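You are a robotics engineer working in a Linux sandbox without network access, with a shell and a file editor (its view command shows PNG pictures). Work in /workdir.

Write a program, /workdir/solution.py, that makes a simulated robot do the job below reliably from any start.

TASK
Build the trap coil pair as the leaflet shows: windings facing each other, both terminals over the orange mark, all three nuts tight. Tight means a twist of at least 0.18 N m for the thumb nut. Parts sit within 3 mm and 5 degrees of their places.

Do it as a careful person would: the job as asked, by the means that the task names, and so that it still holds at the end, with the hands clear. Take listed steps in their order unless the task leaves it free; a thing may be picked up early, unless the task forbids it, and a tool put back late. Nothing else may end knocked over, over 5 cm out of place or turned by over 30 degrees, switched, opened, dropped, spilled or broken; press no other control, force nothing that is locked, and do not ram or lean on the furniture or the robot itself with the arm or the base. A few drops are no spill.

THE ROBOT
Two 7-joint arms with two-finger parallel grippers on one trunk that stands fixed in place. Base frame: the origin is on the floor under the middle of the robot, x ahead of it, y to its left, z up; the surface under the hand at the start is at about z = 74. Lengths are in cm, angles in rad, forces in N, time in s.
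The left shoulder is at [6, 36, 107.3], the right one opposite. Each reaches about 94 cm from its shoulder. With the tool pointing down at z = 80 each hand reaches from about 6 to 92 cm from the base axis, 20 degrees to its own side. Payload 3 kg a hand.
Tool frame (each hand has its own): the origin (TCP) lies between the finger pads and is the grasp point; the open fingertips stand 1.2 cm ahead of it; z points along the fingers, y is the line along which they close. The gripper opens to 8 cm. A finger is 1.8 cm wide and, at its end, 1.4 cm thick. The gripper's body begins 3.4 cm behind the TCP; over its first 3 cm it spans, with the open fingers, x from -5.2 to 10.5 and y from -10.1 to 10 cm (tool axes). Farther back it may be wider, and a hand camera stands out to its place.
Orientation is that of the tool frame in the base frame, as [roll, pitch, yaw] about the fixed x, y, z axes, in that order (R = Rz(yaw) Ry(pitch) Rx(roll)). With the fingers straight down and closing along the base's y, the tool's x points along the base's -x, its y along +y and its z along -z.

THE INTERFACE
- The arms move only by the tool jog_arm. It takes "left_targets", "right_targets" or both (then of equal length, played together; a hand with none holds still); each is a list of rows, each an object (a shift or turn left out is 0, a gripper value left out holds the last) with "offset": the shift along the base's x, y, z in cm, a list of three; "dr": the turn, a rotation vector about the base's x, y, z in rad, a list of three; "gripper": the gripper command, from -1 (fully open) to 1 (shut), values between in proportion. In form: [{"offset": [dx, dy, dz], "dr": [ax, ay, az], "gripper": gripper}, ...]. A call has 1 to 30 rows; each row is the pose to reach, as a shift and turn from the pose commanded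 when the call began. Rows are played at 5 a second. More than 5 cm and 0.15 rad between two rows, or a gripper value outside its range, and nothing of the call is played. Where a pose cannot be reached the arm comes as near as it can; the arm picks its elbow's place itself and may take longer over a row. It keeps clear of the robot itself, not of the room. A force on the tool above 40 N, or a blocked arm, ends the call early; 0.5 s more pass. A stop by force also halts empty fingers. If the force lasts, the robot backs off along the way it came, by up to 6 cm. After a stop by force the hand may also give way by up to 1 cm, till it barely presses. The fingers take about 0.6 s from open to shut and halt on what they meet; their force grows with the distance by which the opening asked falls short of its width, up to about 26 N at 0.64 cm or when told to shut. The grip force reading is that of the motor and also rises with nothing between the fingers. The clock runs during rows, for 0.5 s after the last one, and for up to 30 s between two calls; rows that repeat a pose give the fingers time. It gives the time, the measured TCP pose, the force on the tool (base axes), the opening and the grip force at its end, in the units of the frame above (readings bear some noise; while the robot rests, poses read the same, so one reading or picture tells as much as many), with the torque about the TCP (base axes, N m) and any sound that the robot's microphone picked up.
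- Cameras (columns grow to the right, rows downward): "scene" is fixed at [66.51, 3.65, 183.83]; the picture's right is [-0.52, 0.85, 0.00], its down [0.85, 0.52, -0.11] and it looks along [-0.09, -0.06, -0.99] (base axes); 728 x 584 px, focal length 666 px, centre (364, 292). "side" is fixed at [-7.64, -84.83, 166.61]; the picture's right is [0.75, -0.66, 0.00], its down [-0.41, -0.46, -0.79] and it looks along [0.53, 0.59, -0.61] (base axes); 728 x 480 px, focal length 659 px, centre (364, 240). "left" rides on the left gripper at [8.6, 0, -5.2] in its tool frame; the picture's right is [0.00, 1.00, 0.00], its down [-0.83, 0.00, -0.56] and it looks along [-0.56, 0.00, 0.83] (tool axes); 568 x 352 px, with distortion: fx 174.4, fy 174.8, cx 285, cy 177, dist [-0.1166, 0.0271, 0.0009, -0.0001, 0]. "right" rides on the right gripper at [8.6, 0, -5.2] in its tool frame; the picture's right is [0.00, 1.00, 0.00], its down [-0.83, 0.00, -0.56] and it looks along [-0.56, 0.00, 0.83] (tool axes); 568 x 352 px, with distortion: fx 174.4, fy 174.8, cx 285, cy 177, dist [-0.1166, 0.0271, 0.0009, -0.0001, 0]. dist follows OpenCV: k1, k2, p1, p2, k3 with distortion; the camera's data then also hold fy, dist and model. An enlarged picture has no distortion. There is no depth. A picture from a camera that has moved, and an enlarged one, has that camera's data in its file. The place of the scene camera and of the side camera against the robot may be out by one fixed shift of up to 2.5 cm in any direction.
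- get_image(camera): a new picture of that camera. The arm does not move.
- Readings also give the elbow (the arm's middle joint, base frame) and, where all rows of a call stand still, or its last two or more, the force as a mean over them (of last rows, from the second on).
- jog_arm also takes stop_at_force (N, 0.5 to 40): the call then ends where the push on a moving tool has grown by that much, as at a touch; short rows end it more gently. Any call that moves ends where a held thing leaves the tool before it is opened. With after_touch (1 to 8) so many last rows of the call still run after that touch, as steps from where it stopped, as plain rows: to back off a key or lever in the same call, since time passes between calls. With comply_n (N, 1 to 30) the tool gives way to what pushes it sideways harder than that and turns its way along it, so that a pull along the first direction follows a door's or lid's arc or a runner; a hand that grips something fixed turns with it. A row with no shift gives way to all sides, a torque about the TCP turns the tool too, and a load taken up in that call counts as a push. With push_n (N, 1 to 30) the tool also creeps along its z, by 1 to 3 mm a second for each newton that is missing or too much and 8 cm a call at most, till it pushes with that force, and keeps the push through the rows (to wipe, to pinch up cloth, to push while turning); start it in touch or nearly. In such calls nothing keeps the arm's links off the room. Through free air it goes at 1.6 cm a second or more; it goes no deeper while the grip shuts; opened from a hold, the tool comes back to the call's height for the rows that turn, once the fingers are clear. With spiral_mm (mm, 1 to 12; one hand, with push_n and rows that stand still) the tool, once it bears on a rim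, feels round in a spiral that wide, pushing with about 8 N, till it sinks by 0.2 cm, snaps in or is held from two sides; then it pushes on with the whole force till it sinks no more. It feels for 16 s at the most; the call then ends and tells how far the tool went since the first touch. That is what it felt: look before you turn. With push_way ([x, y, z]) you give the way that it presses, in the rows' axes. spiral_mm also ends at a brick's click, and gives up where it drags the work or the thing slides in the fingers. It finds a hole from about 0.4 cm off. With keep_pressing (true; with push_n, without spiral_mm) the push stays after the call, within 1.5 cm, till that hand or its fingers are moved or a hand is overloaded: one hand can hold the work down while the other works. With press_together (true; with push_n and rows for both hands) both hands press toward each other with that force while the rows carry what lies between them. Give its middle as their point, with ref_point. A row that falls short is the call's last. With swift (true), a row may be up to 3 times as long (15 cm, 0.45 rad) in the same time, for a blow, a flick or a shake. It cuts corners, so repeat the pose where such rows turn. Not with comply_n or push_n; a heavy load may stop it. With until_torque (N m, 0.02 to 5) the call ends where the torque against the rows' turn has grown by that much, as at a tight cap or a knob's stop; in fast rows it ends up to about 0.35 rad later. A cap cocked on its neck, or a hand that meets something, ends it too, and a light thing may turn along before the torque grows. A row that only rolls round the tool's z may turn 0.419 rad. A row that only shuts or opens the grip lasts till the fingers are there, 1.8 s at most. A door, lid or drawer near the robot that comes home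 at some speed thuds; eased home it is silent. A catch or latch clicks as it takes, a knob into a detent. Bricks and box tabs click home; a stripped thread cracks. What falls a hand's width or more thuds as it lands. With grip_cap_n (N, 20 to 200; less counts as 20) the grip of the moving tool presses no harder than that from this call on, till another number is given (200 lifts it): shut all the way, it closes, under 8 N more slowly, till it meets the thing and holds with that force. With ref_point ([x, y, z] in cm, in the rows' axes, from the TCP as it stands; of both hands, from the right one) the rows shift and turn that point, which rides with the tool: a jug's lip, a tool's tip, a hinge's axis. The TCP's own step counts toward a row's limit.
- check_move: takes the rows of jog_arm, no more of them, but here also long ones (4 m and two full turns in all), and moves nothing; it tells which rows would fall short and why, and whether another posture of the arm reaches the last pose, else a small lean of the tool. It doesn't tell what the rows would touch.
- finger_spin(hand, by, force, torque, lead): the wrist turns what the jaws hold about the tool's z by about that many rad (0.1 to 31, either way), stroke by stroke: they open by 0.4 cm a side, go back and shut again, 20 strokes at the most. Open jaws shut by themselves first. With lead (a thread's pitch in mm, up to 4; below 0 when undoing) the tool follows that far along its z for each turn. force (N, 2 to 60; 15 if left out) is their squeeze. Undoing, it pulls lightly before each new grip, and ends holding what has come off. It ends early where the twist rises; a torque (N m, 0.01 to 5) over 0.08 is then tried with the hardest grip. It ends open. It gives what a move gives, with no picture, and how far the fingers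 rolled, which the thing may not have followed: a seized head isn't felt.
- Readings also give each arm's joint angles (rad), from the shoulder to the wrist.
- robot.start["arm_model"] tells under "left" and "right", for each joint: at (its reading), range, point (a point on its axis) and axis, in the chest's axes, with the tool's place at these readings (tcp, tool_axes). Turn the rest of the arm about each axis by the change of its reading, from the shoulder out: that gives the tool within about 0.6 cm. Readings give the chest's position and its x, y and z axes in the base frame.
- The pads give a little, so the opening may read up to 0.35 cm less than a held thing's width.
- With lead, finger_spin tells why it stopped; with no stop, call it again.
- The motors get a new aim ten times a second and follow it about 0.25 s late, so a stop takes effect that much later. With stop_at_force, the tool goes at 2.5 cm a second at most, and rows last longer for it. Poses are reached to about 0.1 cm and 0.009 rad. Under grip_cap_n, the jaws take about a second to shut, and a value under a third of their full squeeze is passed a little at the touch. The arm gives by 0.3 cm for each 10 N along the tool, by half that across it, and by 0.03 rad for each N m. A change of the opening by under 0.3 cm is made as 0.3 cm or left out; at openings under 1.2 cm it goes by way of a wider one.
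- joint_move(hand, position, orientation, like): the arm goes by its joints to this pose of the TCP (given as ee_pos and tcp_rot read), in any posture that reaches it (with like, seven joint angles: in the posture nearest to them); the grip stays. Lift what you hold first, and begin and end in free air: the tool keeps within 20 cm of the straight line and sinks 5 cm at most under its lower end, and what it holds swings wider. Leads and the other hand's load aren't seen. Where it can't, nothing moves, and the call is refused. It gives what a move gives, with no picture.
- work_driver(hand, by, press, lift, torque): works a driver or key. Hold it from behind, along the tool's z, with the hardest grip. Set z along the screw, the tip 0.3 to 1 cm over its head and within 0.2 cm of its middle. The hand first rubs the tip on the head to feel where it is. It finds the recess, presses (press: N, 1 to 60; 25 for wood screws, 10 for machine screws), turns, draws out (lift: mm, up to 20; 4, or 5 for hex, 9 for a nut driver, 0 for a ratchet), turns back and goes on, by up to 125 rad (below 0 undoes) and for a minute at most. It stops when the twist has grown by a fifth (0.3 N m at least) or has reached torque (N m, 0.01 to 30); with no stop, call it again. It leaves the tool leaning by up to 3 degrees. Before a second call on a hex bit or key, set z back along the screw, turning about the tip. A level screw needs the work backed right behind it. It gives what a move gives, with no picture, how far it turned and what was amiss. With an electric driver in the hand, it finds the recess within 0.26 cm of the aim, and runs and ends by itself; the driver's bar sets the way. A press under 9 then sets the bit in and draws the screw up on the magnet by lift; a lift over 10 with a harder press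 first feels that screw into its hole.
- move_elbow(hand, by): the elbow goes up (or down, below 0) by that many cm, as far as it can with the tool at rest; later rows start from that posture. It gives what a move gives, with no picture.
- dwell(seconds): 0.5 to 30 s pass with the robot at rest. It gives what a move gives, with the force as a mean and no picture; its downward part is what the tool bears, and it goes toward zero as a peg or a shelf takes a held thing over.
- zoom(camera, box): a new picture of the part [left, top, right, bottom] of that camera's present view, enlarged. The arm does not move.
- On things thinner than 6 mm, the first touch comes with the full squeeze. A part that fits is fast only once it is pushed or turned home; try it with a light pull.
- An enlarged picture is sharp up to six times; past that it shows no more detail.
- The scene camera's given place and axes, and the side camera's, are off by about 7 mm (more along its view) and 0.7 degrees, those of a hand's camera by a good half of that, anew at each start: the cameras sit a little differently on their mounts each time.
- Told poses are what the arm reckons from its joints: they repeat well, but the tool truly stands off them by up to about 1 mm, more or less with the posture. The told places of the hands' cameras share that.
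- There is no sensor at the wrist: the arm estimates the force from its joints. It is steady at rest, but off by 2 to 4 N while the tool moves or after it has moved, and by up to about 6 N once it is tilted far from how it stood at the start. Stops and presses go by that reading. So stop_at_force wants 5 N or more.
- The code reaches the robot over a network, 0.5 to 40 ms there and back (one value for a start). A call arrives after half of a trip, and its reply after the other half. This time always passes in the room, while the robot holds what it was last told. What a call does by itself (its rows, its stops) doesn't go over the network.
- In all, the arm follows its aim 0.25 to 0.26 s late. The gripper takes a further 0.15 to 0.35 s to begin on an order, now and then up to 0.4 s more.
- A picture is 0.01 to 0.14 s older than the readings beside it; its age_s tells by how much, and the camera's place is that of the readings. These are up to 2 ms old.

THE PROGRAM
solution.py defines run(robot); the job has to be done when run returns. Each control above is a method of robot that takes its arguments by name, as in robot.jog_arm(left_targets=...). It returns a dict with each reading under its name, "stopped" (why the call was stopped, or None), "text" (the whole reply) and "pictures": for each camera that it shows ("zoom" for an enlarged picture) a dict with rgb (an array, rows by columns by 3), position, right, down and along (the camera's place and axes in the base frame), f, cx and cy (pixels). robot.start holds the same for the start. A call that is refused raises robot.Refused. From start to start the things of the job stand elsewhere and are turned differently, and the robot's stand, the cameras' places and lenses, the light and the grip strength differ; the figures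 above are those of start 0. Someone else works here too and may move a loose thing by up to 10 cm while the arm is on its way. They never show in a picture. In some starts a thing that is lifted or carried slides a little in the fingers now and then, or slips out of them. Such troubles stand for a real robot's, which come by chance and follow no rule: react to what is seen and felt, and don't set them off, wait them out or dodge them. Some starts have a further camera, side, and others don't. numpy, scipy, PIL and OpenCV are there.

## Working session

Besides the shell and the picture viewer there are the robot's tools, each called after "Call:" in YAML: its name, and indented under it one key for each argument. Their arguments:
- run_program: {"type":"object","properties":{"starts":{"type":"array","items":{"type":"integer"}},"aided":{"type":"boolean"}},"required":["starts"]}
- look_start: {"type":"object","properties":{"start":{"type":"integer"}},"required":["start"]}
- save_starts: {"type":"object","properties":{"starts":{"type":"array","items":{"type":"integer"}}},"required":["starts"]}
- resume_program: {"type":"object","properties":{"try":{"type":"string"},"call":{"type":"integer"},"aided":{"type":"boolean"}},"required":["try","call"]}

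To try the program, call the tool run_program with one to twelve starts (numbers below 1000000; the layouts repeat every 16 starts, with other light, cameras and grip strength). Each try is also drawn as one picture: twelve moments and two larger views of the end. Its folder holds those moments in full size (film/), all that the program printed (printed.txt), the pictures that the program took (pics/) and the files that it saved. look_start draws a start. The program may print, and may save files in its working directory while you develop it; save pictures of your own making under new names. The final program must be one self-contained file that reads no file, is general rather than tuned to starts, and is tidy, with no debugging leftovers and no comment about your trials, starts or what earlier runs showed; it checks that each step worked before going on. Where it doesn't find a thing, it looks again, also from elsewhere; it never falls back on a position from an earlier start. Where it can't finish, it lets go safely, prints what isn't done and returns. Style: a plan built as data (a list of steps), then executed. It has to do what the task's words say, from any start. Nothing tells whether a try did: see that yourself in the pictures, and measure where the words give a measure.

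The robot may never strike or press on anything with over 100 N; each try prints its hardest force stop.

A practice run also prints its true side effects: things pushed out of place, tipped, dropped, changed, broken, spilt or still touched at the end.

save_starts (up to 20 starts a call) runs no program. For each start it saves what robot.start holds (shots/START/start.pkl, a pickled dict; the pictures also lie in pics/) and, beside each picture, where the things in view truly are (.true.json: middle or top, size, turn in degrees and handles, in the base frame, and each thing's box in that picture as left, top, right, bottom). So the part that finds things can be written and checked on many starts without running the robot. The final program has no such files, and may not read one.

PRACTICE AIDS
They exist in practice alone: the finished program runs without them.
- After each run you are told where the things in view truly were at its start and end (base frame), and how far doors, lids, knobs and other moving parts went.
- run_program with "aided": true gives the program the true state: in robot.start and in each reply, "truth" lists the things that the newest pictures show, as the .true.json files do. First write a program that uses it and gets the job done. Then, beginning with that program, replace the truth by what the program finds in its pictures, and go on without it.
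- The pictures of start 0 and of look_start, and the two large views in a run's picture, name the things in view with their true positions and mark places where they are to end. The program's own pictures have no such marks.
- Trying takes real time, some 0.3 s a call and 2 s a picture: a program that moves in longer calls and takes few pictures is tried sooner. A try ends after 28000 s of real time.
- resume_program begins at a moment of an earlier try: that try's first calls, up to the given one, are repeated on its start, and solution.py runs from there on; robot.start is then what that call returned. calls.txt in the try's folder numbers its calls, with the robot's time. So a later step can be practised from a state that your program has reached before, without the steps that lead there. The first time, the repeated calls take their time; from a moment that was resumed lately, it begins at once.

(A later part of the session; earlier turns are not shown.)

Call:
run_program:
  starts: [0,2,7,12]
  aided: true

```text
start 0: the program ran to its end; ended at 351 s after 292 calls; force stops 0; side effects: coil cell is still touched; picture: runs/012_start0/film.png
truly, at the start (base frame, cm): coil base middle [56.6, -2.9, 79.2], turned -101.0 degrees; trap coil middle [52.1, 23.1, 74.9], turned 139.0 degrees; science cell middle [43.4, 0.1, 76.8], turned 53.0 degrees; trap coil middle [52.4, -22.1, 74.9], turned 85.0 degrees; coil spacer middle [67.6, 24.4, 77.9], turned -90.0 degrees; coil spacer middle [67.6, 19.6, 77.9], turned -90.0 degrees; coil spacer middle [67.5, 14.8, 77.9], turned -90.0 degrees; thumb nut middle [65.1, -29.2, 74.7], turned 28.0 degrees; thumb nut middle [81.3, -30.1, 74.7], turned -62.0 degrees; thumb nut middle [68.9, -10.4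, 74.7], turned 52.0 degrees; spacer stand middle [67.6, 19.6, 75.1], turned -90.0 degrees; green plug middle [58.1, 35.2, 74.6], turned -90.0 degrees; green plug middle [58.1, 41.8, 74.6], turned -90.0 degrees; green patch lead middle [47.1, 38.5, 74.3]; coil leaflet middle [84.0, -3.6, 87.3], turned -96.0 degrees; red plug middle [58.1, 49.2, 74.6], turned -90.0 degrees
truly, at the end (base frame, cm): coil base middle [56.6, -2.9, 79.2], turned -101.0 degrees; trap coil middle [56.6, -2.9, 76.4], turned -101.0 degrees; science cell middle [38.4, 52.0, 102.1], turned 180.0 degrees; trap coil middle [52.4, -22.1, 74.9], turned 85.0 degrees; coil spacer middle [67.6, 24.4, 77.9], turned -90.0 degrees; coil spacer middle [67.6, 19.6, 77.9], turned -90.0 degrees; coil spacer middle [67.5, 14.8, 77.9], turned -90.0 degrees; thumb nut middle [65.1, -29.2, 74.7], turned 28.0 degrees; thumb nut middle [81.3, -30.1, 74.7], turned -62.0 degrees; thumb nut middle [68.9, -10.4, 74.7], turned 52.0 degrees; red patch lead middle [47.1, 52.5, 74.3]; green patch lead middle [47.1, 38.5, 74.3]; red plug middle [58.1, 49.2, 74.6], turned -90.0 degrees; red plug middle [58.1, 55.8, 74.6], turned -90.0 degrees; green plug middle [58.1, 41.8, 74.6], turned -90.0 degrees; green plug middle [58.1, 35.2, 74.6], turned -90.0 degrees
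put on the cell: the cell slipped out of the left hand
put on the cell: the cell has to be taken afresh
making safe: the cell cannot be put in its place as it is held
making safe: the cell cannot be put in its place as it is held
making safe: the cell cannot be put in its place as it is held
put on the cell: neither hand can take the cell
making safe: the cell cannot be put in its place as it is held
making safe: the cell cannot be put in its place as it is held
making safe: the cell cannot be put in its place as it is held
put on the cell: neither hand can take the cell
making safe: the cell cannot be put in its place as it is held
making safe: the cell cannot be put in its place as it is held
making safe: the cell cannot be put in its place as it is held
put on the cell: neither hand can take the cell
making safe: the cell cannot be put in its place as it is held
making safe: the cell cannot be put in its place as it is held
making safe: the cell cannot be put in its place as it is held
Not done: put on the cell; put on spacer 1; put on spacer 2; put on spacer 3; put on the upper coil; put on nut 1; put on nut 2; put on nut 3; tighten nut 1; tighten nut 2; tighten nut 3; take the hands away

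start 2: the program ran to its end; ended at 150 s after 98 calls; force stops 0; side effects: none; picture: runs/012_start2/film.png
truly, at the start (base frame, cm): coil base middle [55.1, -4.8, 79.2], turned -94.0 degrees; trap coil middle [54.0, 18.3, 74.9], turned -45.0 degrees; science cell middle [38.7, -8.8, 76.8], turned -121.0 degrees; trap coil middle [53.2, -27.0, 74.9], turned 84.0 degrees; coil spacer middle [72.6, 9.9, 77.9], turned -90.0 degrees; coil spacer middle [72.6, 5.1, 77.9], turned -90.0 degrees; coil spacer middle [72.6, 0.3, 77.9], turned -90.0 degrees; thumb nut middle [67.0, -15.9, 74.7], turned -175.0 degrees; thumb nut middle [66.4, 4.8, 74.7], turned -159.0 degrees; thumb nut middle [68.7, -21.2, 74.7], turned 18.0 degrees; green plug middle [58.1, 30.2, 74.6], turned -90.0 degrees; green plug middle [58.1, 36.8, 74.6], turned -90.0 degrees; green patch lead middle [47.1, 33.5, 74.3]; coil leaflet middle [89.7, -13.3, 87.3], turned -98.0 degrees; red plug middle [58.1, 44.2, 74.6], turned -90.0 degrees; spacer stand middle [72.6, 5.1, 75.1], turned -90.0 degrees
truly, at the end (base frame, cm): coil base middle [55.1, -4.8, 79.2], turned -94.0 degrees; trap coil middle [55.1, -4.9, 76.4], turned -94.0 degrees; science cell middle [41.0, -4.9, 75.4], turned 60.0 degrees; trap coil middle [53.2, -27.0, 74.9], turned 84.0 degrees; coil spacer middle [72.6, 9.9, 77.9], turned -90.0 degrees; coil spacer middle [72.6, 5.1, 77.9], turned -90.0 degrees; coil spacer middle [72.6, 0.3, 77.9], turned -90.0 degrees; thumb nut middle [67.0, -15.9, 74.7], turned -175.0 degrees; thumb nut middle [66.4, 4.8, 74.7], turned -159.0 degrees; thumb nut middle [68.7, -21.2, 74.7], turned 18.0 degrees; red patch lead middle [47.1, 47.5, 74.3]; red plug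 middle [58.1, 50.8, 74.6], turned -90.0 degrees; red plug middle [58.1, 44.2, 74.6], turned -90.0 degrees; green patch lead middle [47.1, 33.5, 74.3]; green plug middle [58.1, 36.8, 74.6], turned -90.0 degrees; green plug middle [58.1, 30.2, 74.6], turned -90.0 degrees
put on the cell: the cell slipped out of the left hand
put on the cell: neither hand can take the cell
put on the cell: neither hand can take the cell
put on the cell: neither hand can take the cell
put on the cell: neither hand can take the cell
Not done: put on the cell; put on spacer 1; put on spacer 2; put on spacer 3; put on the upper coil; put on nut 1; put on nut 2; put on nut 3; tighten nut 1; tighten nut 2; tighten nut 3; take the hands away

start 7: the program ran to its end; ended at 605 s after 321 calls; force stops 0; side effects: none; picture: runs/012_start7/film.png
truly, at the start (base frame, cm): coil base middle [65.1, -3.6, 79.2], turned -104.0 degrees; trap coil middle [58.9, 18.5, 74.9], turned 122.0 degrees; science cell middle [47.3, 3.0, 76.8], turned 35.0 degrees; trap coil middle [62.2, -23.2, 74.9], turned 82.0 degrees; coil spacer middle [74.0, 22.6, 77.9], turned -71.0 degrees; coil spacer middle [75.5, 18.0, 77.9], turned -71.0 degrees; coil spacer middle [77.1, 13.5, 77.9], turned -71.0 degrees; thumb nut middle [45.6, -10.4, 74.7], turned -145.0 degrees; thumb nut middle [74.2, -20.9, 74.7], turned -147.0 degrees; thumb nut middle [78.8, -10.4, 74.7], turned 87.0 degrees; green plug middle [63.1, 35.2, 74.6], turned -90.0 degrees; spacer stand middle [75.5, 18.0, 75.1], turned -71.0 degrees; green plug middle [63.1, 41.8, 74.6], turned -90.0 degrees; green patch lead middle [52.1, 38.5, 74.3]; red plug middle [63.1, 49.2, 74.6], turned -90.0 degrees
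truly, at the end (base frame, cm): coil base middle [65.1, -3.6, 79.2], turned -104.0 degrees; trap coil middle [65.1, -3.5, 76.4], turned -104.0 degrees; science cell middle [64.7, -3.4, 77.7], turned 76.0 degrees; trap coil middle [62.2, -23.2, 74.9], turned 82.0 degrees; coil spacer middle [62.9, 2.6, 79.1], turned -101.0 degrees; coil spacer middle [70.7, -5.0, 79.1], turned -68.0 degrees; coil spacer middle [49.0, 17.8, 77.1], turned -104.0 degrees; thumb nut middle [45.6, -10.4, 74.7], turned -145.0 degrees; thumb nut middle [74.2, -20.9, 74.7], turned -147.0 degrees; thumb nut middle [78.8, -10.4, 74.7], turned 87.0 degrees; red patch lead middle [52.1, 52.5, 74.3]; green patch lead middle [52.1, 38.5, 74.3]; red plug middle [63.1, 49.2, 74.6], turned -90.0 degrees; red plug middle [63.1, 55.8, 74.6], turned -90.0 degrees; green plug middle [63.1, 41.8, 74.6], turned -90.0 degrees; green plug middle [63.1, 35.2, 74.6], turned -90.0 degrees
put on spacer 1: the left arm did not reach its pose
put on spacer 1: the spacer does not go down
put on spacer 3: the left arm did not reach its pose
put on spacer 3: the left arm did not reach its pose
put on spacer 3: the left arm did not reach its pose
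put on spacer 3: the left arm did not reach its pose
put on spacer 3: the left arm did not reach its pose
Not done: put on spacer 3; put on the upper coil; put on nut 1; put on nut 2; put on nut 3; tighten nut 1; tighten nut 2; tighten nut 3; take the hands away

start 12: the program ran to its end; ended at 1445 s after 460 calls; force stops 0; side effects: none; picture: runs/012_start12/film.png
truly, at the start (base frame, cm): coil base middle [62.6, 7.1, 79.2], turned -86.0 degrees; trap coil middle [57.8, 25.2, 74.9], turned 91.0 degrees; science cell middle [46.6, 6.6, 76.8], turned -150.0 degrees; trap coil middle [59.2, -14.0, 74.9], turned 88.0 degrees; coil spacer middle [68.2, 29.4, 77.9], turned -91.0 degrees; coil spacer middle [68.1, 24.6, 77.9], turned -91.0 degrees; coil spacer middle [68.0, 19.8, 77.9], turned -91.0 degrees; thumb nut middle [44.1, 1.2, 74.7], turned -79.0 degrees; thumb nut middle [78.9, -16.4, 74.7], turned 160.0 degrees; thumb nut middle [40.8, -7.9, 74.7], turned 30.0 degrees; spacer stand middle [68.1, 24.6, 75.1], turned -91.0 degrees; green plug middle [58.1, 45.2, 74.6], turned -90.0 degrees; coil leaflet middle [85.0, 13.4, 87.3], turned -97.0 degrees; green plug middle [58.1, 51.8, 74.6], turned -90.0 degrees; green patch lead middle [47.1, 48.5, 74.3]; red plug middle [58.1, 59.2, 74.6], turned -90.0 degrees
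truly, at the end (base frame, cm): coil base middle [62.7, 7.0, 79.2], turned -87.0 degrees; trap coil middle [62.8, 7.0, 76.4], turned -87.0 degrees; science cell middle [62.2, 6.9, 77.7], turned 93.0 degrees; trap coil middle [62.7, 7.0, 81.8], turned 93.0 degrees; coil spacer middle [59.4, 1.4, 79.1], turned -85.0 degrees; coil spacer middle [68.4, 7.3, 79.1], turned -116.0 degrees; coil spacer middle [58.8, 12.1, 79.1], turned -116.0 degrees; thumb nut middle [58.8, 12.1, 84.0], turned -78.0 degrees; thumb nut middle [59.4, 1.4, 84.0], turned -148.0 degrees; thumb nut middle [68.4, 7.3, 83.4], turned 21.0 degrees; green patch lead middle [47.1, 48.5, 74.3]; red patch lead middle [47.1, 62.5, 74.3]; green plug middle [58.1, 51.8, 74.6], turned -90.0 degrees; green plug middle [58.1, 45.2, 74.6], turned -90.0 degrees; red plug middle [58.1, 59.2, 74.6], turned -90.0 degrees; red plug middle [58.1, 65.8, 74.6], turned -90.0 degrees
put on the cell: the left arm did not reach its pose
put on the cell: the cell does not sit right in the left hand
put on spacer 1: the spacer does not go down
put on nut 2: the left hand did not get hold of the nut
tighten nut 1: nut 1 did not come tight on the coil: the twist at the wrist rose to the torque asked for
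tighten nut 1: nut 1 did not come tight on the coil: the twist at the wrist rose to the torque asked for
tighten nut 1: nut 1 did not come tight on the coil: the twist at the wrist rose to the torque asked for
tighten nut 1: nut 1 did not come tight on the coil: the twist at the wrist rose to the torque asked for
tighten nut 1: nut 1 did not come tight on the coil: the twist at the wrist rose to the torque asked for
Not done: tighten nut 1; tighten nut 2; tighten nut 3; take the hands away
```

```bash
cd /workdir && for s in 0 2; do echo "--- $s"; awk '/== put on the cell/{f=1} f' runs/012_start$s/log.txt | grep -v "search_" | cut -c1-230 | head -42; done
```

```text
--- 0
[108] == put on the cell
[112]  fit 034_confirm_assembly [55.95 -2.78 74.  ] [   0.     0.  -101.3] d[-0.04  0.06  0.  ] r[ 0.   0.  -0.2] e0.83 c0.43 s1.00 m0.55 0.4s
[112] best_move 0.3s True
[112] pick left cell [43.24  0.15 74.  ] [  0.    0.  -36.4] tool [43.2   0.18 79.2  -0.1  -0.14  2.51]
[115]    l 2  [39.98, 51.97, 103.95] [-3.14, 0.003, -3.142] F [1.6, -1.0, 0.4] op 3.91  
[119]  fit 035_measure_cell [43.28  0.1  74.  ] [  0.    0.  -36.4] d[ 0.04 -0.05  0.  ] r[ 0.  0. -0.] e0.90 c0.85 s1.00 m0.82 0.1s
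[124]    l 12 {'stop_at_force': 12} [43.21, 0.11, 79.22] [-3.14, 0.176, 2.504] F [0.7, 1.3, 0.5] op 3.91  
[126]    l 2 {'grip_cap_n': 20} [43.21, 0.13, 79.18] [-3.14, 0.176, 2.504] F [0.3, 0.3, 1.0] op 2.37  
[126]  fit 036_measure_cell [43.34  0.02 74.  ] [  0.    0.  -35.4] d[ 0.06 -0.08  0.  ] r[0. 0. 1.] e0.81 c0.86 s0.92 m0.74 0.1s
[126]  fit 037_fit_in_hand_cell [43.4 -0.  74. ] [  0.4  -2.8 -35.9] d[ 0.06 -0.02 -0.  ] r[-1.3 -2.5 -0.5] e0.88 c0.86 s0.93 m0.80 0.1s
[128] insert 
[130]    l 7  [43.2, 0.08, 87.85] [3.141, 0.169, 2.505] F [0.5, -0.2, -0.9] op 0.97 stopped in row 4 (left hand): the held thing left the tool; the commanded pose is now the measured one 
[130] TROUBLE Trouble('the cell slipped out of the left hand') read < jog < glide < move < travel
[130] == making safe
[130] make_safe 
[130] == put on the cell
[134]  fit 038_confirm_assembly [55.94 -2.78 74.  ] [   0.     0.  -101.4] d[-0. -0.  0.] r[ 0.  0. -0.] e0.82 c0.43 s1.00 m0.54 0.3s
[145] best_move 0.1s False
[145] best_move 0.2s True
[145] pick left cell [41.49 -1.37 75.55] [-180.    86.3   51.5] tool [38.17 -5.55 75.73  0.57 -0.46  0.9 ]
[147]    l 2  [39.95, 52.0, 104.03] [3.138, -0.003, -3.14] F [0.5, -1.0, -0.9] op 3.91  
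[154]  fit 052_measure_cell [41.42 -1.3  75.55] [-180.    86.3   51.6] d[-0.07  0.07  0.  ] r[0.  0.  0.1] e0.90 c1.00 s1.00 m0.90 0.1s
[162]    l 15 {'stop_at_force': 12} [38.15, -5.46, 75.68] [3.138, -0.731, 0.903] F [-0.8, 1.0, 0.7] op 3.91  
[163]    l 2 {'grip_cap_n': 20} [38.15, -5.47, 75.68] [3.138, -0.731, 0.903] F [-0.5, 0.8, 1.0] op 2.39  
[163]  fit 053_measure_cell [41.45 -1.29 75.55] [-180.    86.3   51.6] d[0.03 0.01 0.  ] r[-0.  -0.  -0.1] e0.82 c0.98 s0.94 m0.81 0.1s
[163]  fit 054_fit_in_hand_cell [41.44 -1.32 75.36] [169.7  88.9  41. ] d[-0.01 -0.03 -0.19] r[-2.1  1.5 -0.3] e0.83 c1.00 s0.94 m0.83 0.1s
[165] TROUBLE Trouble('the cell has to be taken afresh') mount < act
[165] == making safe
[165] make_safe 
[165] put_down 
[172]  fit 055_fit_in_hand_cell [43.89 20.4  85.87] [ -0.5   0.9 -89.9] d[-0.05  0.08 -0.02] r[0.6 0.2 0.3] e0.86 c0.96 s0.94 m0.84 0.1s
[172]   grip change [ 0.2  -0.06 -0.17] [ 0.2  3.2 -0.4]
[172] TROUBLE Trouble('the cell cannot be put in its place as it is held') aim < put_down < g < make_safe < g
[172] == making safe
[172] make_safe 
[172] put_down 
[172] TROUBLE Trouble('the cell cannot be put in its place as it is held') aim < put_down < g < make_safe < g
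[172] == making safe
[172] make_safe 
[172] put_down 
[172] TROUBLE Trouble('the cell cannot be put in its place as it is held') aim < put_down < g < make_safe < g
[172] == put on the cell
--- 2
[114] == put on the cell
[121] best_move 0.2s True
[121] pick left cell [38.71 -8.81 74.  ] [  0.    0.  -31.1] tool [38.73 -8.77 79.2  -0.15  0.09  1.03]
[123]    l 2  [40.01, 51.97, 103.93] [3.138, -0.002, -3.138] F [1.9, -0.6, 3.1] op 3.98  
[127]  fit 034_measure_cell [38.88 -8.74 74.  ] [  0.    0.  -29.2] d[0.17 0.07 0.  ] r[0.  0.  1.9] e0.61 c1.00 s1.00 m0.61 0.1s
[133]    l 12 {'stop_at_force': 12} [38.92, -8.64, 79.21] [-3.14, 0.173, 1.058] F [2.8, -0.6, 0.6] op 3.98  
[135]    l 2 {'grip_cap_n': 20} [38.91, -8.64, 79.2] [-3.14, 0.173, 1.066] F [0.9, -0.1, -0.2] op 2.38  
[135]  fit 035_measure_cell [38.84 -8.82 74.  ] [  0.    0.  -29.9] d[-0.04 -0.08  0.  ] r[ 0.   0.  -0.7] e0.79 c1.00 s0.91 m0.79 0.1s
[135]  fit 036_fit_in_hand_cell [38.81 -8.85 73.99] [  -0.2   -1.3 -119.5] d[-0.03 -0.03 -0.01] r[-1.1  0.9  0.4] e0.88 c1.00 s0.92 m0.88 0.1s
[137] insert 
[138]    l 7  [38.91, -8.64, 86.15] [3.14, 0.175, 1.067] F [-0.3, -1.2, 0.8] op 1.05 stopped in row 3 (left hand): the held thing left the tool; the commanded pose is now the measured one 
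[138] TROUBLE Trouble('the cell slipped out of the left hand') read < jog < glide < move < travel
[138] == making safe
[138] make_safe 
[139]    l 2  [38.91, -8.65, 86.14] [3.14, 0.173, 1.067] F [2.7, 1.2, -0.5] op 3.58  
[141] == put on the cell
[145] best_move 0.1s False
[145] best_move 0.1s False
[145] TROUBLE Trouble('neither hand can take the cell') mount < act
[145] == making safe
[145] make_safe 
[145] == put on the cell
[145] best_move 0.1s False
[145] best_move 0.1s False
[145] TROUBLE Trouble('neither hand can take the cell') mount < act
[145] == making safe
[145] make_safe 
[145] == put on the cell
[145] best_move 0.1s False
[145] best_move 0.1s False
[145] TROUBLE Trouble('neither hand can take the cell') mount < act
[145] == making safe
[145] make_safe 
[145] == put on the cell
[145] best_move 0.1s False
[145] best_move 0.1s False
[145] TROUBLE Trouble('neither hand can take the cell') mount < act
[145] == making safe
[145] make_safe 
[145] == taking the hands away
[145] end
```

```bash
cd /workdir && awk '/== put on the cell/{f=1} f' runs/012_start12/log.txt | grep -v "search_\|confirm_\|'gripper\|best_move" | cut -c1-215 | head -150
```

```text
[112] == put on the cell
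[117] pick left cell [47.04  6.87 74.  ] [ 0.   0.  28.9] tool [47.02  6.91 79.2  -0.15 -0.08  2.07]
[119]    l 2  [40.06, 52.0, 104.05] [-3.14, -0.002, 3.138] F [1.1, -2.9, 1.6] op 3.97  
[122]  fit 037_measure_cell [46.62  6.67 74.  ] [ 0.  0. 30.] d[-0.43 -0.2   0.  ] r[0.  0.  1.1] e0.90 c0.99 s1.00 m0.90 0.1s
[128]    l 12 {'stop_at_force': 12} [46.59, 6.74, 79.23] [3.142, 0.175, 2.091] F [0.7, -0.6, 2.0] op 3.97  
[130]    l 2 {'grip_cap_n': 20} [46.59, 6.73, 79.23] [3.142, 0.175, 2.091] F [1.0, -0.4, 2.1] op 2.38  
[130]  fit 038_measure_cell [46.68  6.62 74.  ] [ 0.   0.  28.9] d[ 0.06 -0.05  0.  ] r[ 0.   0.  -1.1] e0.85 c0.99 s0.92 m0.84 0.1s
[130]  fit 039_fit_in_hand_cell [46.65  6.61 74.03] [ -0.6  -1.2 -60.5] d[-0.03 -0.    0.03] r[-1.3 -0.1  0.6] e0.91 c0.99 s0.93 m0.91 0.1s
[132] insert 
[139]  fit 040_fit_in_hand_cell [62.07  7.22 85.96] [  -0.6   -1.4 -175. ] d[-0.06  0.09  0.  ] r[0.6 1.3 0.7] e0.78 c0.86 s0.92 m0.72 0.1s
[139]   grip change [-0.06 -0.06  0.04] [ 0.1 -0.  -0.1]
[139]  fit 041_measure_assembly [62.15  7.08 74.  ] [  0.   0. -86.] d[ 0.02 -0.05  0.  ] r[ 0.   0.  -0.2] e0.77 c0.57 s1.00 m0.57 0.4s
[147]    l 13 {'stop_at_force': 10} [62.36, 7.08, 81.35] [-3.14, 0.171, 0.084] F [0.4, 0.0, 1.2] op 2.38  
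[149]    l 7 {'stop_at_force': 7} [62.31, 7.05, 80.7] [-3.142, 0.171, 0.084] F [0.0, -1.3, 1.5] op 2.38 stopped in row 4 (left hand): the force on the tool changed by as much as was asked; the commanded pose now li 
[166]    l 3 {'push_n': 7, 'spiral_mm': 4, 'push_way': [0, 0, -1]} [62.59, 6.99, 80.12] [-3.131, 0.15, 0.072] F [6.4, 13.1, 9.3] op 2.38  ['the left tool went since the first touch: [0.31, -0.03, -0.02]']
[166] release 
[168]    l 2  [62.61, 7.01, 80.11] [-3.133, 0.15, 0.072] F [0.3, -1.8, 1.8] op 3.49  
[170] TROUBLE Trouble('the left arm did not reach its pose') move < release < g < mount < act
[170] == making safe
[170] make_safe 
[172] == put on the cell
[180] pick left cell [62.11  7.1  74.86] [  -0.7    1.4 -174.9] tool [62.05  7.03 80.05 -0.02  0.17  0.09]
[182]    l 2  [40.03, 52.0, 103.98] [-3.14, 0.004, 3.138] F [0.9, -2.3, 0.4] op 3.89  
[189]  fit 042_measure_cell [62.24  7.12 74.86] [  -0.7    1.4 -174.3] d[0.13 0.02 0.  ] r[ 0.  -0.   0.6] e0.78 c1.00 s0.72 m0.78 0.2s
[195]    l 11 {'stop_at_force': 12} [62.21, 7.02, 80.08] [3.141, 0.177, 0.1] F [1.8, -0.4, 2.5] op 3.89  
[196]    l 2 {'grip_cap_n': 20} [62.2, 7.02, 79.99] [3.141, 0.177, 0.098] F [1.4, -0.7, 2.1] op 2.4  
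[196]  fit 043_measure_cell [62.1   7.06 74.86] [  -0.7    1.4 -172.9] d[-0.14 -0.06  0.  ] r[0.  0.  1.4] e0.94 c0.79 s0.21 m0.82 0.1s
[196]  fit 044_fit_in_hand_cell [61.69  6.99 75.47] [  -0.5   -6.1 -172.8] d[-0.41 -0.07  0.61] r[-1.1  7.3  0.1] e0.59 c0.28 s0.91 m0.34 0.1s
[196] TROUBLE Trouble('the cell does not sit right in the left hand') fit_in_hand < pick < g < mount < act
[196] == making safe
[196] make_safe 
[196] put_down 
[204]  fit 045_fit_in_hand_cell [44.98 24.72 85.61] [  0.6  -6.5 -60.6] d[ 0.74 -1.29 -0.34] r[-5.5 -3.9 -0.9] e0.71 c1.00 s0.95 m0.71 0.1s
[204]   grip change [-1.4   0.04  0.66] [-1.  -5.5  1.6]
[210]    l 16 {'stop_at_force': 7} [43.79, 27.07, 85.53] [-3.138, 0.108, 2.09] F [0.4, -0.1, 0.0] op 2.4  
[214]    l 16 {'stop_at_force': 7} [43.65, 27.06, 79.42] [-3.129, 0.108, 2.1] F [0.7, 0.4, 1.2] op 2.4  
[214] release 
[216]    l 2  [43.65, 27.05, 79.42] [-3.129, 0.108, 2.1] F [0.6, 0.3, 1.9] op 3.5  
[219] == put on the cell
[222] pick left cell [43.47 27.26 74.  ] [ 0.   0.  30.8] tool [43.44 27.31 79.2  -0.15 -0.09  2.11]
[226]    l 2  [39.92, 51.97, 104.0] [-3.142, -0.003, 3.136] F [1.9, -1.1, 0.5] op 3.9  
[229]  fit 051_measure_cell [43.44 27.35 74.  ] [ 0.   0.  30.4] d[-0.03  0.09  0.  ] r[ 0.   0.  -0.4] e0.90 c1.00 s1.00 m0.90 0.2s
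[235]    l 12 {'stop_at_force': 12} [43.45, 27.43, 79.23] [3.136, 0.174, 2.103] F [1.9, -1.8, 2.7] op 3.9  
[237]    l 2 {'grip_cap_n': 20} [43.44, 27.43, 79.23] [3.137, 0.175, 2.094] F [1.7, -0.8, 3.2] op 2.38  
[237]  fit 052_measure_cell [43.47 27.41 74.  ] [ 0.   0.  29.1] d[0.03 0.05 0.  ] r[ 0.   0.  -1.3] e0.84 c0.98 s0.93 m0.83 0.1s
[237]  fit 053_fit_in_hand_cell [43.5  27.32 73.97] [ -0.5  -0.9 -60.2] d[ 0.03 -0.09 -0.03] r[-1.1 -0.1  0.7] e0.93 c0.99 s0.93 m0.92 0.1s
[239] insert 
[246]  fit 054_fit_in_hand_cell [62.02  7.17 85.97] [  -0.4    0.6 -175. ] d[-0.11  0.08  0.01] r[ 0.6 -0.6  0.5] e0.78 c0.86 s0.92 m0.72 0.1s
[246]   grip change [-0.02 -0.07 -0.04] [0.1 1.6 0.1]
[246]  fit 055_measure_assembly [62.12  7.09 74.  ] [  0.   0. -86.] d[-0.01 -0.04  0.  ] r[ 0.   0.  -0.2] e0.77 c0.57 s1.00 m0.57 0.4s
[254]    l 13 {'stop_at_force': 10} [62.39, 7.05, 81.27] [3.135, 0.208, 0.087] F [1.0, -0.4, 1.0] op 2.38  
[259]    l 7 {'stop_at_force': 7} [62.38, 7.06, 80.17] [3.133, 0.196, 0.088] F [0.9, -1.3, 1.9] op 2.38 stopped in row 7 (left hand): the force on the tool changed by as much as was asked; the commanded pose now li 
[259] release 
[260]    l 2  [62.38, 7.05, 80.17] [3.131, 0.196, 0.088] F [0.8, -1.4, 1.9] op 3.47  
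[264]  fit 056_offset_from_seat_assembly [62.14  7.07 74.  ] [  0.   0. -86.] d[ 0.02 -0.02  0.  ] r[0. 0. 0.] e0.76 c0.57 s0.85 m0.57 0.3s
[264]  fit 057_offset_from_seat_cell [62.15  7.03 75.02] [   0.4    0.1 -176. ] d[ 0.   -0.04 -0.18] r[-0.4 -0.1 -0. ] e0.78 c1.00 s0.74 m0.78 0.1s
[264]   offset [0.04 0.   0.12] [  0.4   0.1 -90. ]
[264] == put on spacer 1
[272] pick left spacer [68.13 29.42 74.8 ] [ 0.   0.  88.8] tool [68.13 29.42 80.6   0.   -0.    2.33]
[277]    l 2  [39.97, 51.91, 104.03] [3.138, -0.002, 3.138] F [1.7, -1.9, 2.6] op 3.07  
[280]  fit 058_measure_spacer [68.19 29.42 74.8 ] [ 0.   0.  88.8] d[ 0.06 -0.    0.  ] r[0. 0. 0.] e0.92 c0.98 s0.86 m0.91 0.1s
[285]    l 10 {'stop_at_force': 12} [68.2, 29.38, 80.58] [3.14, -0.002, 2.333] F [1.7, -0.6, 3.2] op 3.07  
[287]    l 2 {'grip_cap_n': 200.0} [68.2, 29.38, 80.58] [3.14, -0.002, 2.333] F [1.8, -0.7, 3.2] op 1.5  
[287]  fit 059_measure_spacer [68.23 29.41 74.8 ] [ 0.   0.  88.8] d[ 0.04 -0.01  0.  ] r[0. 0. 0.] e0.77 c0.98 s0.79 m0.76 0.1s
[287]  fit 060_fit_in_hand_spacer [68.18 29.42 74.81] [ -0.5   0.5 -46.2] d[-0.05  0.01  0.01] r[-0.   0.7  0. ] e0.85 c0.94 s0.95 m0.81 0.1s
[289] insert 
[294]  fit 061_fit_in_hand_spacer [68.24  7.7  86.17] [ -0.5  -1.4 -70.6] d[-0.09  0.11  0.15] r[-1.2  0.2 -0. ] e0.84 c0.96 s0.95 m0.82 0.1s
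[294]   grip change [ 0.09 -0.02 -0.14] [ 0.1 -1.6  0. ]
[294]  fit 062_measure_assembly [62.09  7.11 74.  ] [  0.    0.  -85.9] d[-0.05 -0.02  0.  ] r[ 0.  0. -0.] e0.75 c0.73 s1.00 m0.62 0.6s
[298]    l 5 {'stop_at_force': 10} [68.34, 7.29, 90.56] [3.142, -0.028, 1.901] F [1.0, -1.7, 3.3] op 1.5  
[300]    l 15 {'stop_at_force': 7} [68.37, 7.33, 88.24] [3.141, -0.026, 1.901] F [0.9, -1.5, 0.9] op 1.5 stopped in row 10 (left hand): the force on the tool changed by as much as was asked; the commanded pose now l
[302]    l 21 {'stop_at_force': 9} [68.35, 7.33, 88.21] [3.14, -0.033, 1.901] F [1.3, -1.3, 1.3] op 1.5 stopped in row 4 (left hand): the force on the tool changed by as much as was asked; the commanded pose now li 
[303]    l 21 {'stop_at_force': 12} [68.35, 7.33, 88.14] [3.141, -0.033, 1.901] F [0.2, -0.5, 1.6] op 1.5 stopped in row 4 (left hand): the force on the tool changed by as much as was asked; the commanded pose now l
[303] TROUBLE Trouble('the spacer does not go down') insert < g < mount < act
[303] == making safe
[303] make_safe 
[303] put_down 
[308]  fit 063_fit_in_hand_spacer [44.24 26.1  85.97] [  0.1   0.8 -60.1] d[-0.02  0.13  0.01] r[ 1.1  0.4 -0.1] e0.85 c0.95 s0.94 m0.83 0.1s
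[308]   grip change [0.09 0.07 0.01] [-0.7  0.7  0. ]
[314]    l 16 {'stop_at_force': 7} [44.35, 25.78, 85.55] [3.14, -0.024, 2.092] F [1.1, -0.5, 3.0] op 1.49  
[317]    l 16 {'stop_at_force': 7} [44.38, 25.79, 79.81] [-3.137, -0.019, 2.098] F [1.6, 0.1, 2.3] op 1.49 stopped in row 15 (left hand): the force on the tool changed by as much as was asked; the commanded pose now
[317] release 
[318]    l 2  [44.38, 25.79, 79.8] [-3.137, -0.019, 2.098] F [1.5, 0.1, 2.3] op 2.59  
[322] == put on spacer 1
[326] pick left spacer [68.   24.64 74.8 ] [ 0.   0.  88.8] tool [68.   24.64 80.6   0.   -0.    2.33]
[335]    l 2  [40.03, 51.96, 103.94] [-3.138, 0.0, -3.14] F [0.9, -0.9, 1.3] op 2.99  
[338]  fit 064_measure_spacer [68.07 24.64 74.8 ] [ 0.   0.  88.8] d[ 0.06 -0.    0.  ] r[0. 0. 0.] e0.91 c0.98 s0.87 m0.90 0.1s
[343]    l 10 {'stop_at_force': 12} [68.04, 24.69, 80.61] [3.138, -0.005, 2.334] F [0.7, -1.2, 2.9] op 2.99  
[345]    l 2 {'grip_cap_n': 200.0} [68.04, 24.68, 80.62] [3.138, -0.005, 2.342] F [1.3, -1.0, 2.8] op 1.5  
[345]  fit 065_measure_spacer [68.14 24.6  74.8 ] [ 0.   0.  88.8] d[ 0.08 -0.04  0.  ] r[0. 0. 0.] e0.74 c0.96 s0.79 m0.72 0.1s
[345]  fit 066_fit_in_hand_spacer [68.03 24.67 74.93] [ -0.5  -1.4 -46.3] d[-0.11  0.07  0.13] r[-1.4 -0.6 -0.1] e0.84 c0.94 s0.95 m0.81 0.1s
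[347] insert 
[352]  fit 067_fit_in_hand_spacer [68.22  7.61 86.14] [ -0.9  -0.9 -71.1] d[-0.08  0.1   0.12] r[-1.2  0.2 -0. ] e0.83 c0.96 s0.95 m0.82 0.1s
[352]   grip change [-0.01 -0.01  0.01] [ 0.1  0.4 -0. ]
[352]  fit 068_measure_assembly [62.09  7.09 74.  ] [  0.    0.  -85.9] d[-0.04 -0.04  0.  ] r[ 0.   0.  -0.1] e0.74 c0.73 s1.00 m0.62 0.6s
[356]    l 5 {'stop_at_force': 10} [68.15, 7.68, 90.77] [3.135, 0.0, 1.911] F [2.6, -0.1, 1.6] op 1.5  
[362]    l 15 {'stop_at_force': 7} [68.19, 7.66, 86.11] [3.135, 0.009, 1.911] F [1.9, -1.4, 2.7] op 1.5  
[365]    l 15 {'stop_at_force': 7} [68.2, 7.62, 81.8] [3.135, 0.001, 1.911] F [-0.8, -0.1, 7.2] op 1.5  
[365] release 
[367]    l 2  [68.19, 7.63, 81.79] [3.135, 0.001, 1.911] F [0.6, -0.8, 2.8] op 2.61  
[370]  fit 069_offset_from_seat_assembly [62.08  7.1  74.  ] [  0.    0.  -85.9] d[-0.01  0.01  0.  ] r[ 0.  0. -0.] e0.73 c0.73 s0.92 m0.61 0.4s
[370]  fit 070_offset_from_seat_spacer [68.24  7.55 76.02] [ -0.    0.2 -70.9] d[-0.02  0.01 -0.28] r[0.1 0.1 0. ] e0.96 c0.99 s0.39 m0.96 0.1s
[370]   offset [-0.01 -0.02  0.02] [-0.   0.2 15. ]
[370] == put on spacer 2
[376] pick left spacer [67.91 19.86 74.8 ] [ 0.   0.  88.8] tool [67.91 19.86 80.6   0.   -0.    2.33]
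[382]    l 2  [40.01, 52.03, 104.07] [-3.14, 0.0, 3.138] F [1.9, -1.7, 0.0] op 3.01  
[386]  fit 071_measure_spacer [67.97 19.83 74.8 ] [ 0.   0.  88.8] d[ 0.06 -0.04  0.  ] r[0. 0. 0.] e0.84 c0.98 s0.87 m0.83 0.0s
[391]    l 10 {'stop_at_force': 12} [68.03, 19.88, 80.64] [3.14, -0.003, 2.341] F [0.8, -0.9, 2.6] op 3.01  
[393]    l 2 {'grip_cap_n': 200.0} [68.02, 19.88, 80.64] [3.14, -0.003, 2.341] F [0.9, -1.1, 2.7] op 1.5  
[393]  fit 072_measure_spacer [68.07 19.86 74.8 ] [ 0.   0.  88.8] d[0.1  0.04 0.  ] r[0. 0. 0.] e0.73 c0.94 s0.80 m0.70 0.1s
[393]  fit 073_fit_in_hand_spacer [67.97 19.91 74.95] [ -0.7  -1.5 -46.3] d[-0.1   0.05  0.15] r[-1.6 -0.5 -0.1] e0.85 c0.94 s0.95 m0.82 0.1s
[395] insert 
[399]  fit 074_fit_in_hand_spacer [58.49 12.29 86.11] [ -1.2  -1.3 -70.6] d[-0.09  0.07  0.14] r[-1.5  0.4 -0. ] e0.82 c0.95 s0.95 m0.80 0.1s
[399]   grip change [-0.   -0.03  0.01] [ 0.1  0.2 -0. ]
[399]  fit 075_measure_assembly [62.11  7.08 74.  ] [  0.    0.  -85.9] d[-0.02 -0.05  0.  ] r[ 0.  0. -0.] e0.72 c0.81 s0.87 m0.64 0.5s
[403]    l 5 {'stop_at_force': 10} [58.61, 12.28, 90.69] [3.138, -0.002, 1.908] F [0.5, -1.5, 1.5] op 1.5  
[406]    l 15 {'stop_at_force': 7} [58.63, 12.29, 86.17] [3.138, -0.002, 1.908] F [1.0, -0.2, 1.8] op 1.5  
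[410]    l 15 {'stop_at_force': 7} [58.64, 12.22, 81.8] [3.138, -0.002, 1.908] F [1.3, -1.0, 2.4] op 1.5 stopped in row 15 (left hand): the force on the tool changed by as much as was asked; the commanded pose now l
[410] release 
[411]    l 2  [58.64, 12.22, 81.8] [3.138, -0.002, 1.908] F [1.5, -1.0, 2.1] op 2.61  
[415]  fit 076_offset_from_seat_assembly [62.13  7.1  74.  ] [  0.    0.  -85.9] d[0.02 0.02 0.  ] r[ 0.  0. -0.] e0.70 c0.82 s0.77 m0.62 0.3s
[415]  fit 077_offset_from_seat_spacer [58.63 12.25 76.04] [  0.1   0.2 -71. ] d[-0.02  0.01 -0.26] r[0.2 0.  0. ] e0.93 c0.97 s0.39 m0.91 0.0s
[415]   offset [-0.01 -0.02  0.04] [ 0.1  0.2 14.9]
[415] == put on spacer 3
[419] pick left spacer [44.32 25.96 74.17] [  0.2   0.1 -59.8] tool [44.3  25.94 79.97 -0.   -0.    1.31]
[424]    l 2  [40.08, 52.0, 104.0] [3.14, 0.0, -3.14] F [1.8, -2.3, 0.2] op 3.01  
[428]  fit 078_measure_spacer [44.32 26.16 74.17] [  0.2   0.1 -59.8] d[-0.   0.2  0. ] r[ 0. -0.  0.] e0.91 c0.97 s1.00 m0.89 0.1s
[433]    l 11 {'stop_at_force': 12} [44.3, 26.13, 79.88] [-3.135, -0.002, 1.314] F [1.2, 0.0, 2.0] op 3.01  
[435]    l 2 {'grip_cap_n': 200.0} [44.29, 26.13, 79.88] [-3.135, -0.002, 1.314] F [1.3, 0.1, 2.0] op 1.47  
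[435]  fit 079_measure_spacer [44.33 26.25 74.17] [  0.2   0.1 -59.8] d[0.01 0.1  0.  ] r[ 0. -0.  0.] e0.75 c0.98 s0.94 m0.74 0.1s
[435]  fit 080_fit_in_hand_spacer [44.28 26.06 74.13] [  -0.    -1.4 -104.8] d[-0.06 -0.19 -0.04] r[-1.5  0.5  0. ] e0.83 c0.96 s0.97 m0.81 0.1s
[437] insert 
[442]  fit 081_fit_in_hand_spacer [59.48  1.3  85.93] [ -0.1  -1.6 -85.8] d[-0.03 -0.2  -0.06] r[-1.3  0.2  0. ] e0.85 c0.94 s0.96 m0.82 0.1s
[442]   grip change [ 0.   -0.03  0.03] [ 0.1  0.3 -0. ]
[442]  fit 082_measure_assembly [62.1   7.11 74.  ] [  0.    0.  -85.8] d[-0.01 -0.02  0.  ] r[ 0.   0.  -0.1] e0.73 c0.77 s1.00 m0.62 0.5s
[448]    l 5 {'stop_at_force': 10} [59.35, 1.45, 90.66] [-3.135, 0.007, 1.644] F [1.7, -1.4, 2.2] op 1.47  
[452]    l 15 {'stop_at_force': 7} [59.44, 1.44, 90.19] [-3.133, 0.005, 1.644] F [0.3, -1.7, 1.4] op 1.47 stopped in row 5 (left hand): the force on the tool changed by as much as was asked; the commanded pose now l
[461]    l 3 {'push_n': 7, 'spiral_mm': 4, 'push_way': [0, 0, -1]} [59.36, 1.64, 82.18] [3.14, 0.033, 1.644] F [1.7, -0.9, 2.4] op 1.47  ['the left tool went since the first touch: [-0.11, 0.22, -7.96]']
[462]    l 5 {'stop_at_force': 9} [59.38, 1.64, 81.89] [3.14, 0.035, 1.644] F [2.1, -0.7, 2.5] op 1.47 stopped in row 5 (left hand): the force on the tool changed by as much as was asked; the commanded pose now li 
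[462] release 
[464]    l 2  [59.38, 1.64, 81.88] [3.14, 0.035, 1.644] F [2.0, -0.6, 2.6] op 2.69  
[467]  fit 083_offset_from_seat_assembly [62.12  7.11 74.  ] [  0.    0.  -85.7] d[ 0.03 -0.    0.  ] r[0.  0.  0.1] e0.71 c0.76 s0.95 m0.60 0.4s
[467]  fit 084_offset_from_seat_spacer [59.41  1.52 76.  ] [ -0.1  -0.3 -85.8] d[-0.02 -0.   -0.3 ] r[-0.3  0.1 -0. ] e0.97 c0.96 s0.39 m0.95 0.1s
[467]   offset [ 0.   -0.02 -0.  ] [-0.1 -0.3 -0.1]
[467] == put on the upper coil
[472] pick right upper coil [ 58.72 -13.94  74.  ] [  0.    0.  -91.7] tool [ 60.5  -17.24  75.6    0.     0.     3.64]
[475]    r 2  [39.99, -52.03, 103.97] [3.141, 0.0, -3.141] F [-1.6, -0.2, 0.3] op 4.3  
[478]  fit 085_measure_upper_coil [ 58.77 -13.96  74.  ] [  0.    0.  -91.6] d[ 0.05 -0.02  0.  ] r[0.  0.  0.1] e0.82 c0.94 s1.00 m0.79 0.3s
[486]    r 15 {'stop_at_force': 12} [60.55, -17.27, 75.57] [-3.14, 0.002, -2.647] F [0.9, 1.1, 1.6] op 4.3  
[487]    r 2 {'grip_cap_n': 200.0} [60.6, -17.26, 75.59] [3.137, -0.007, -2.641] F [-1.4, 0.0, 1.2] op 2.82  
```

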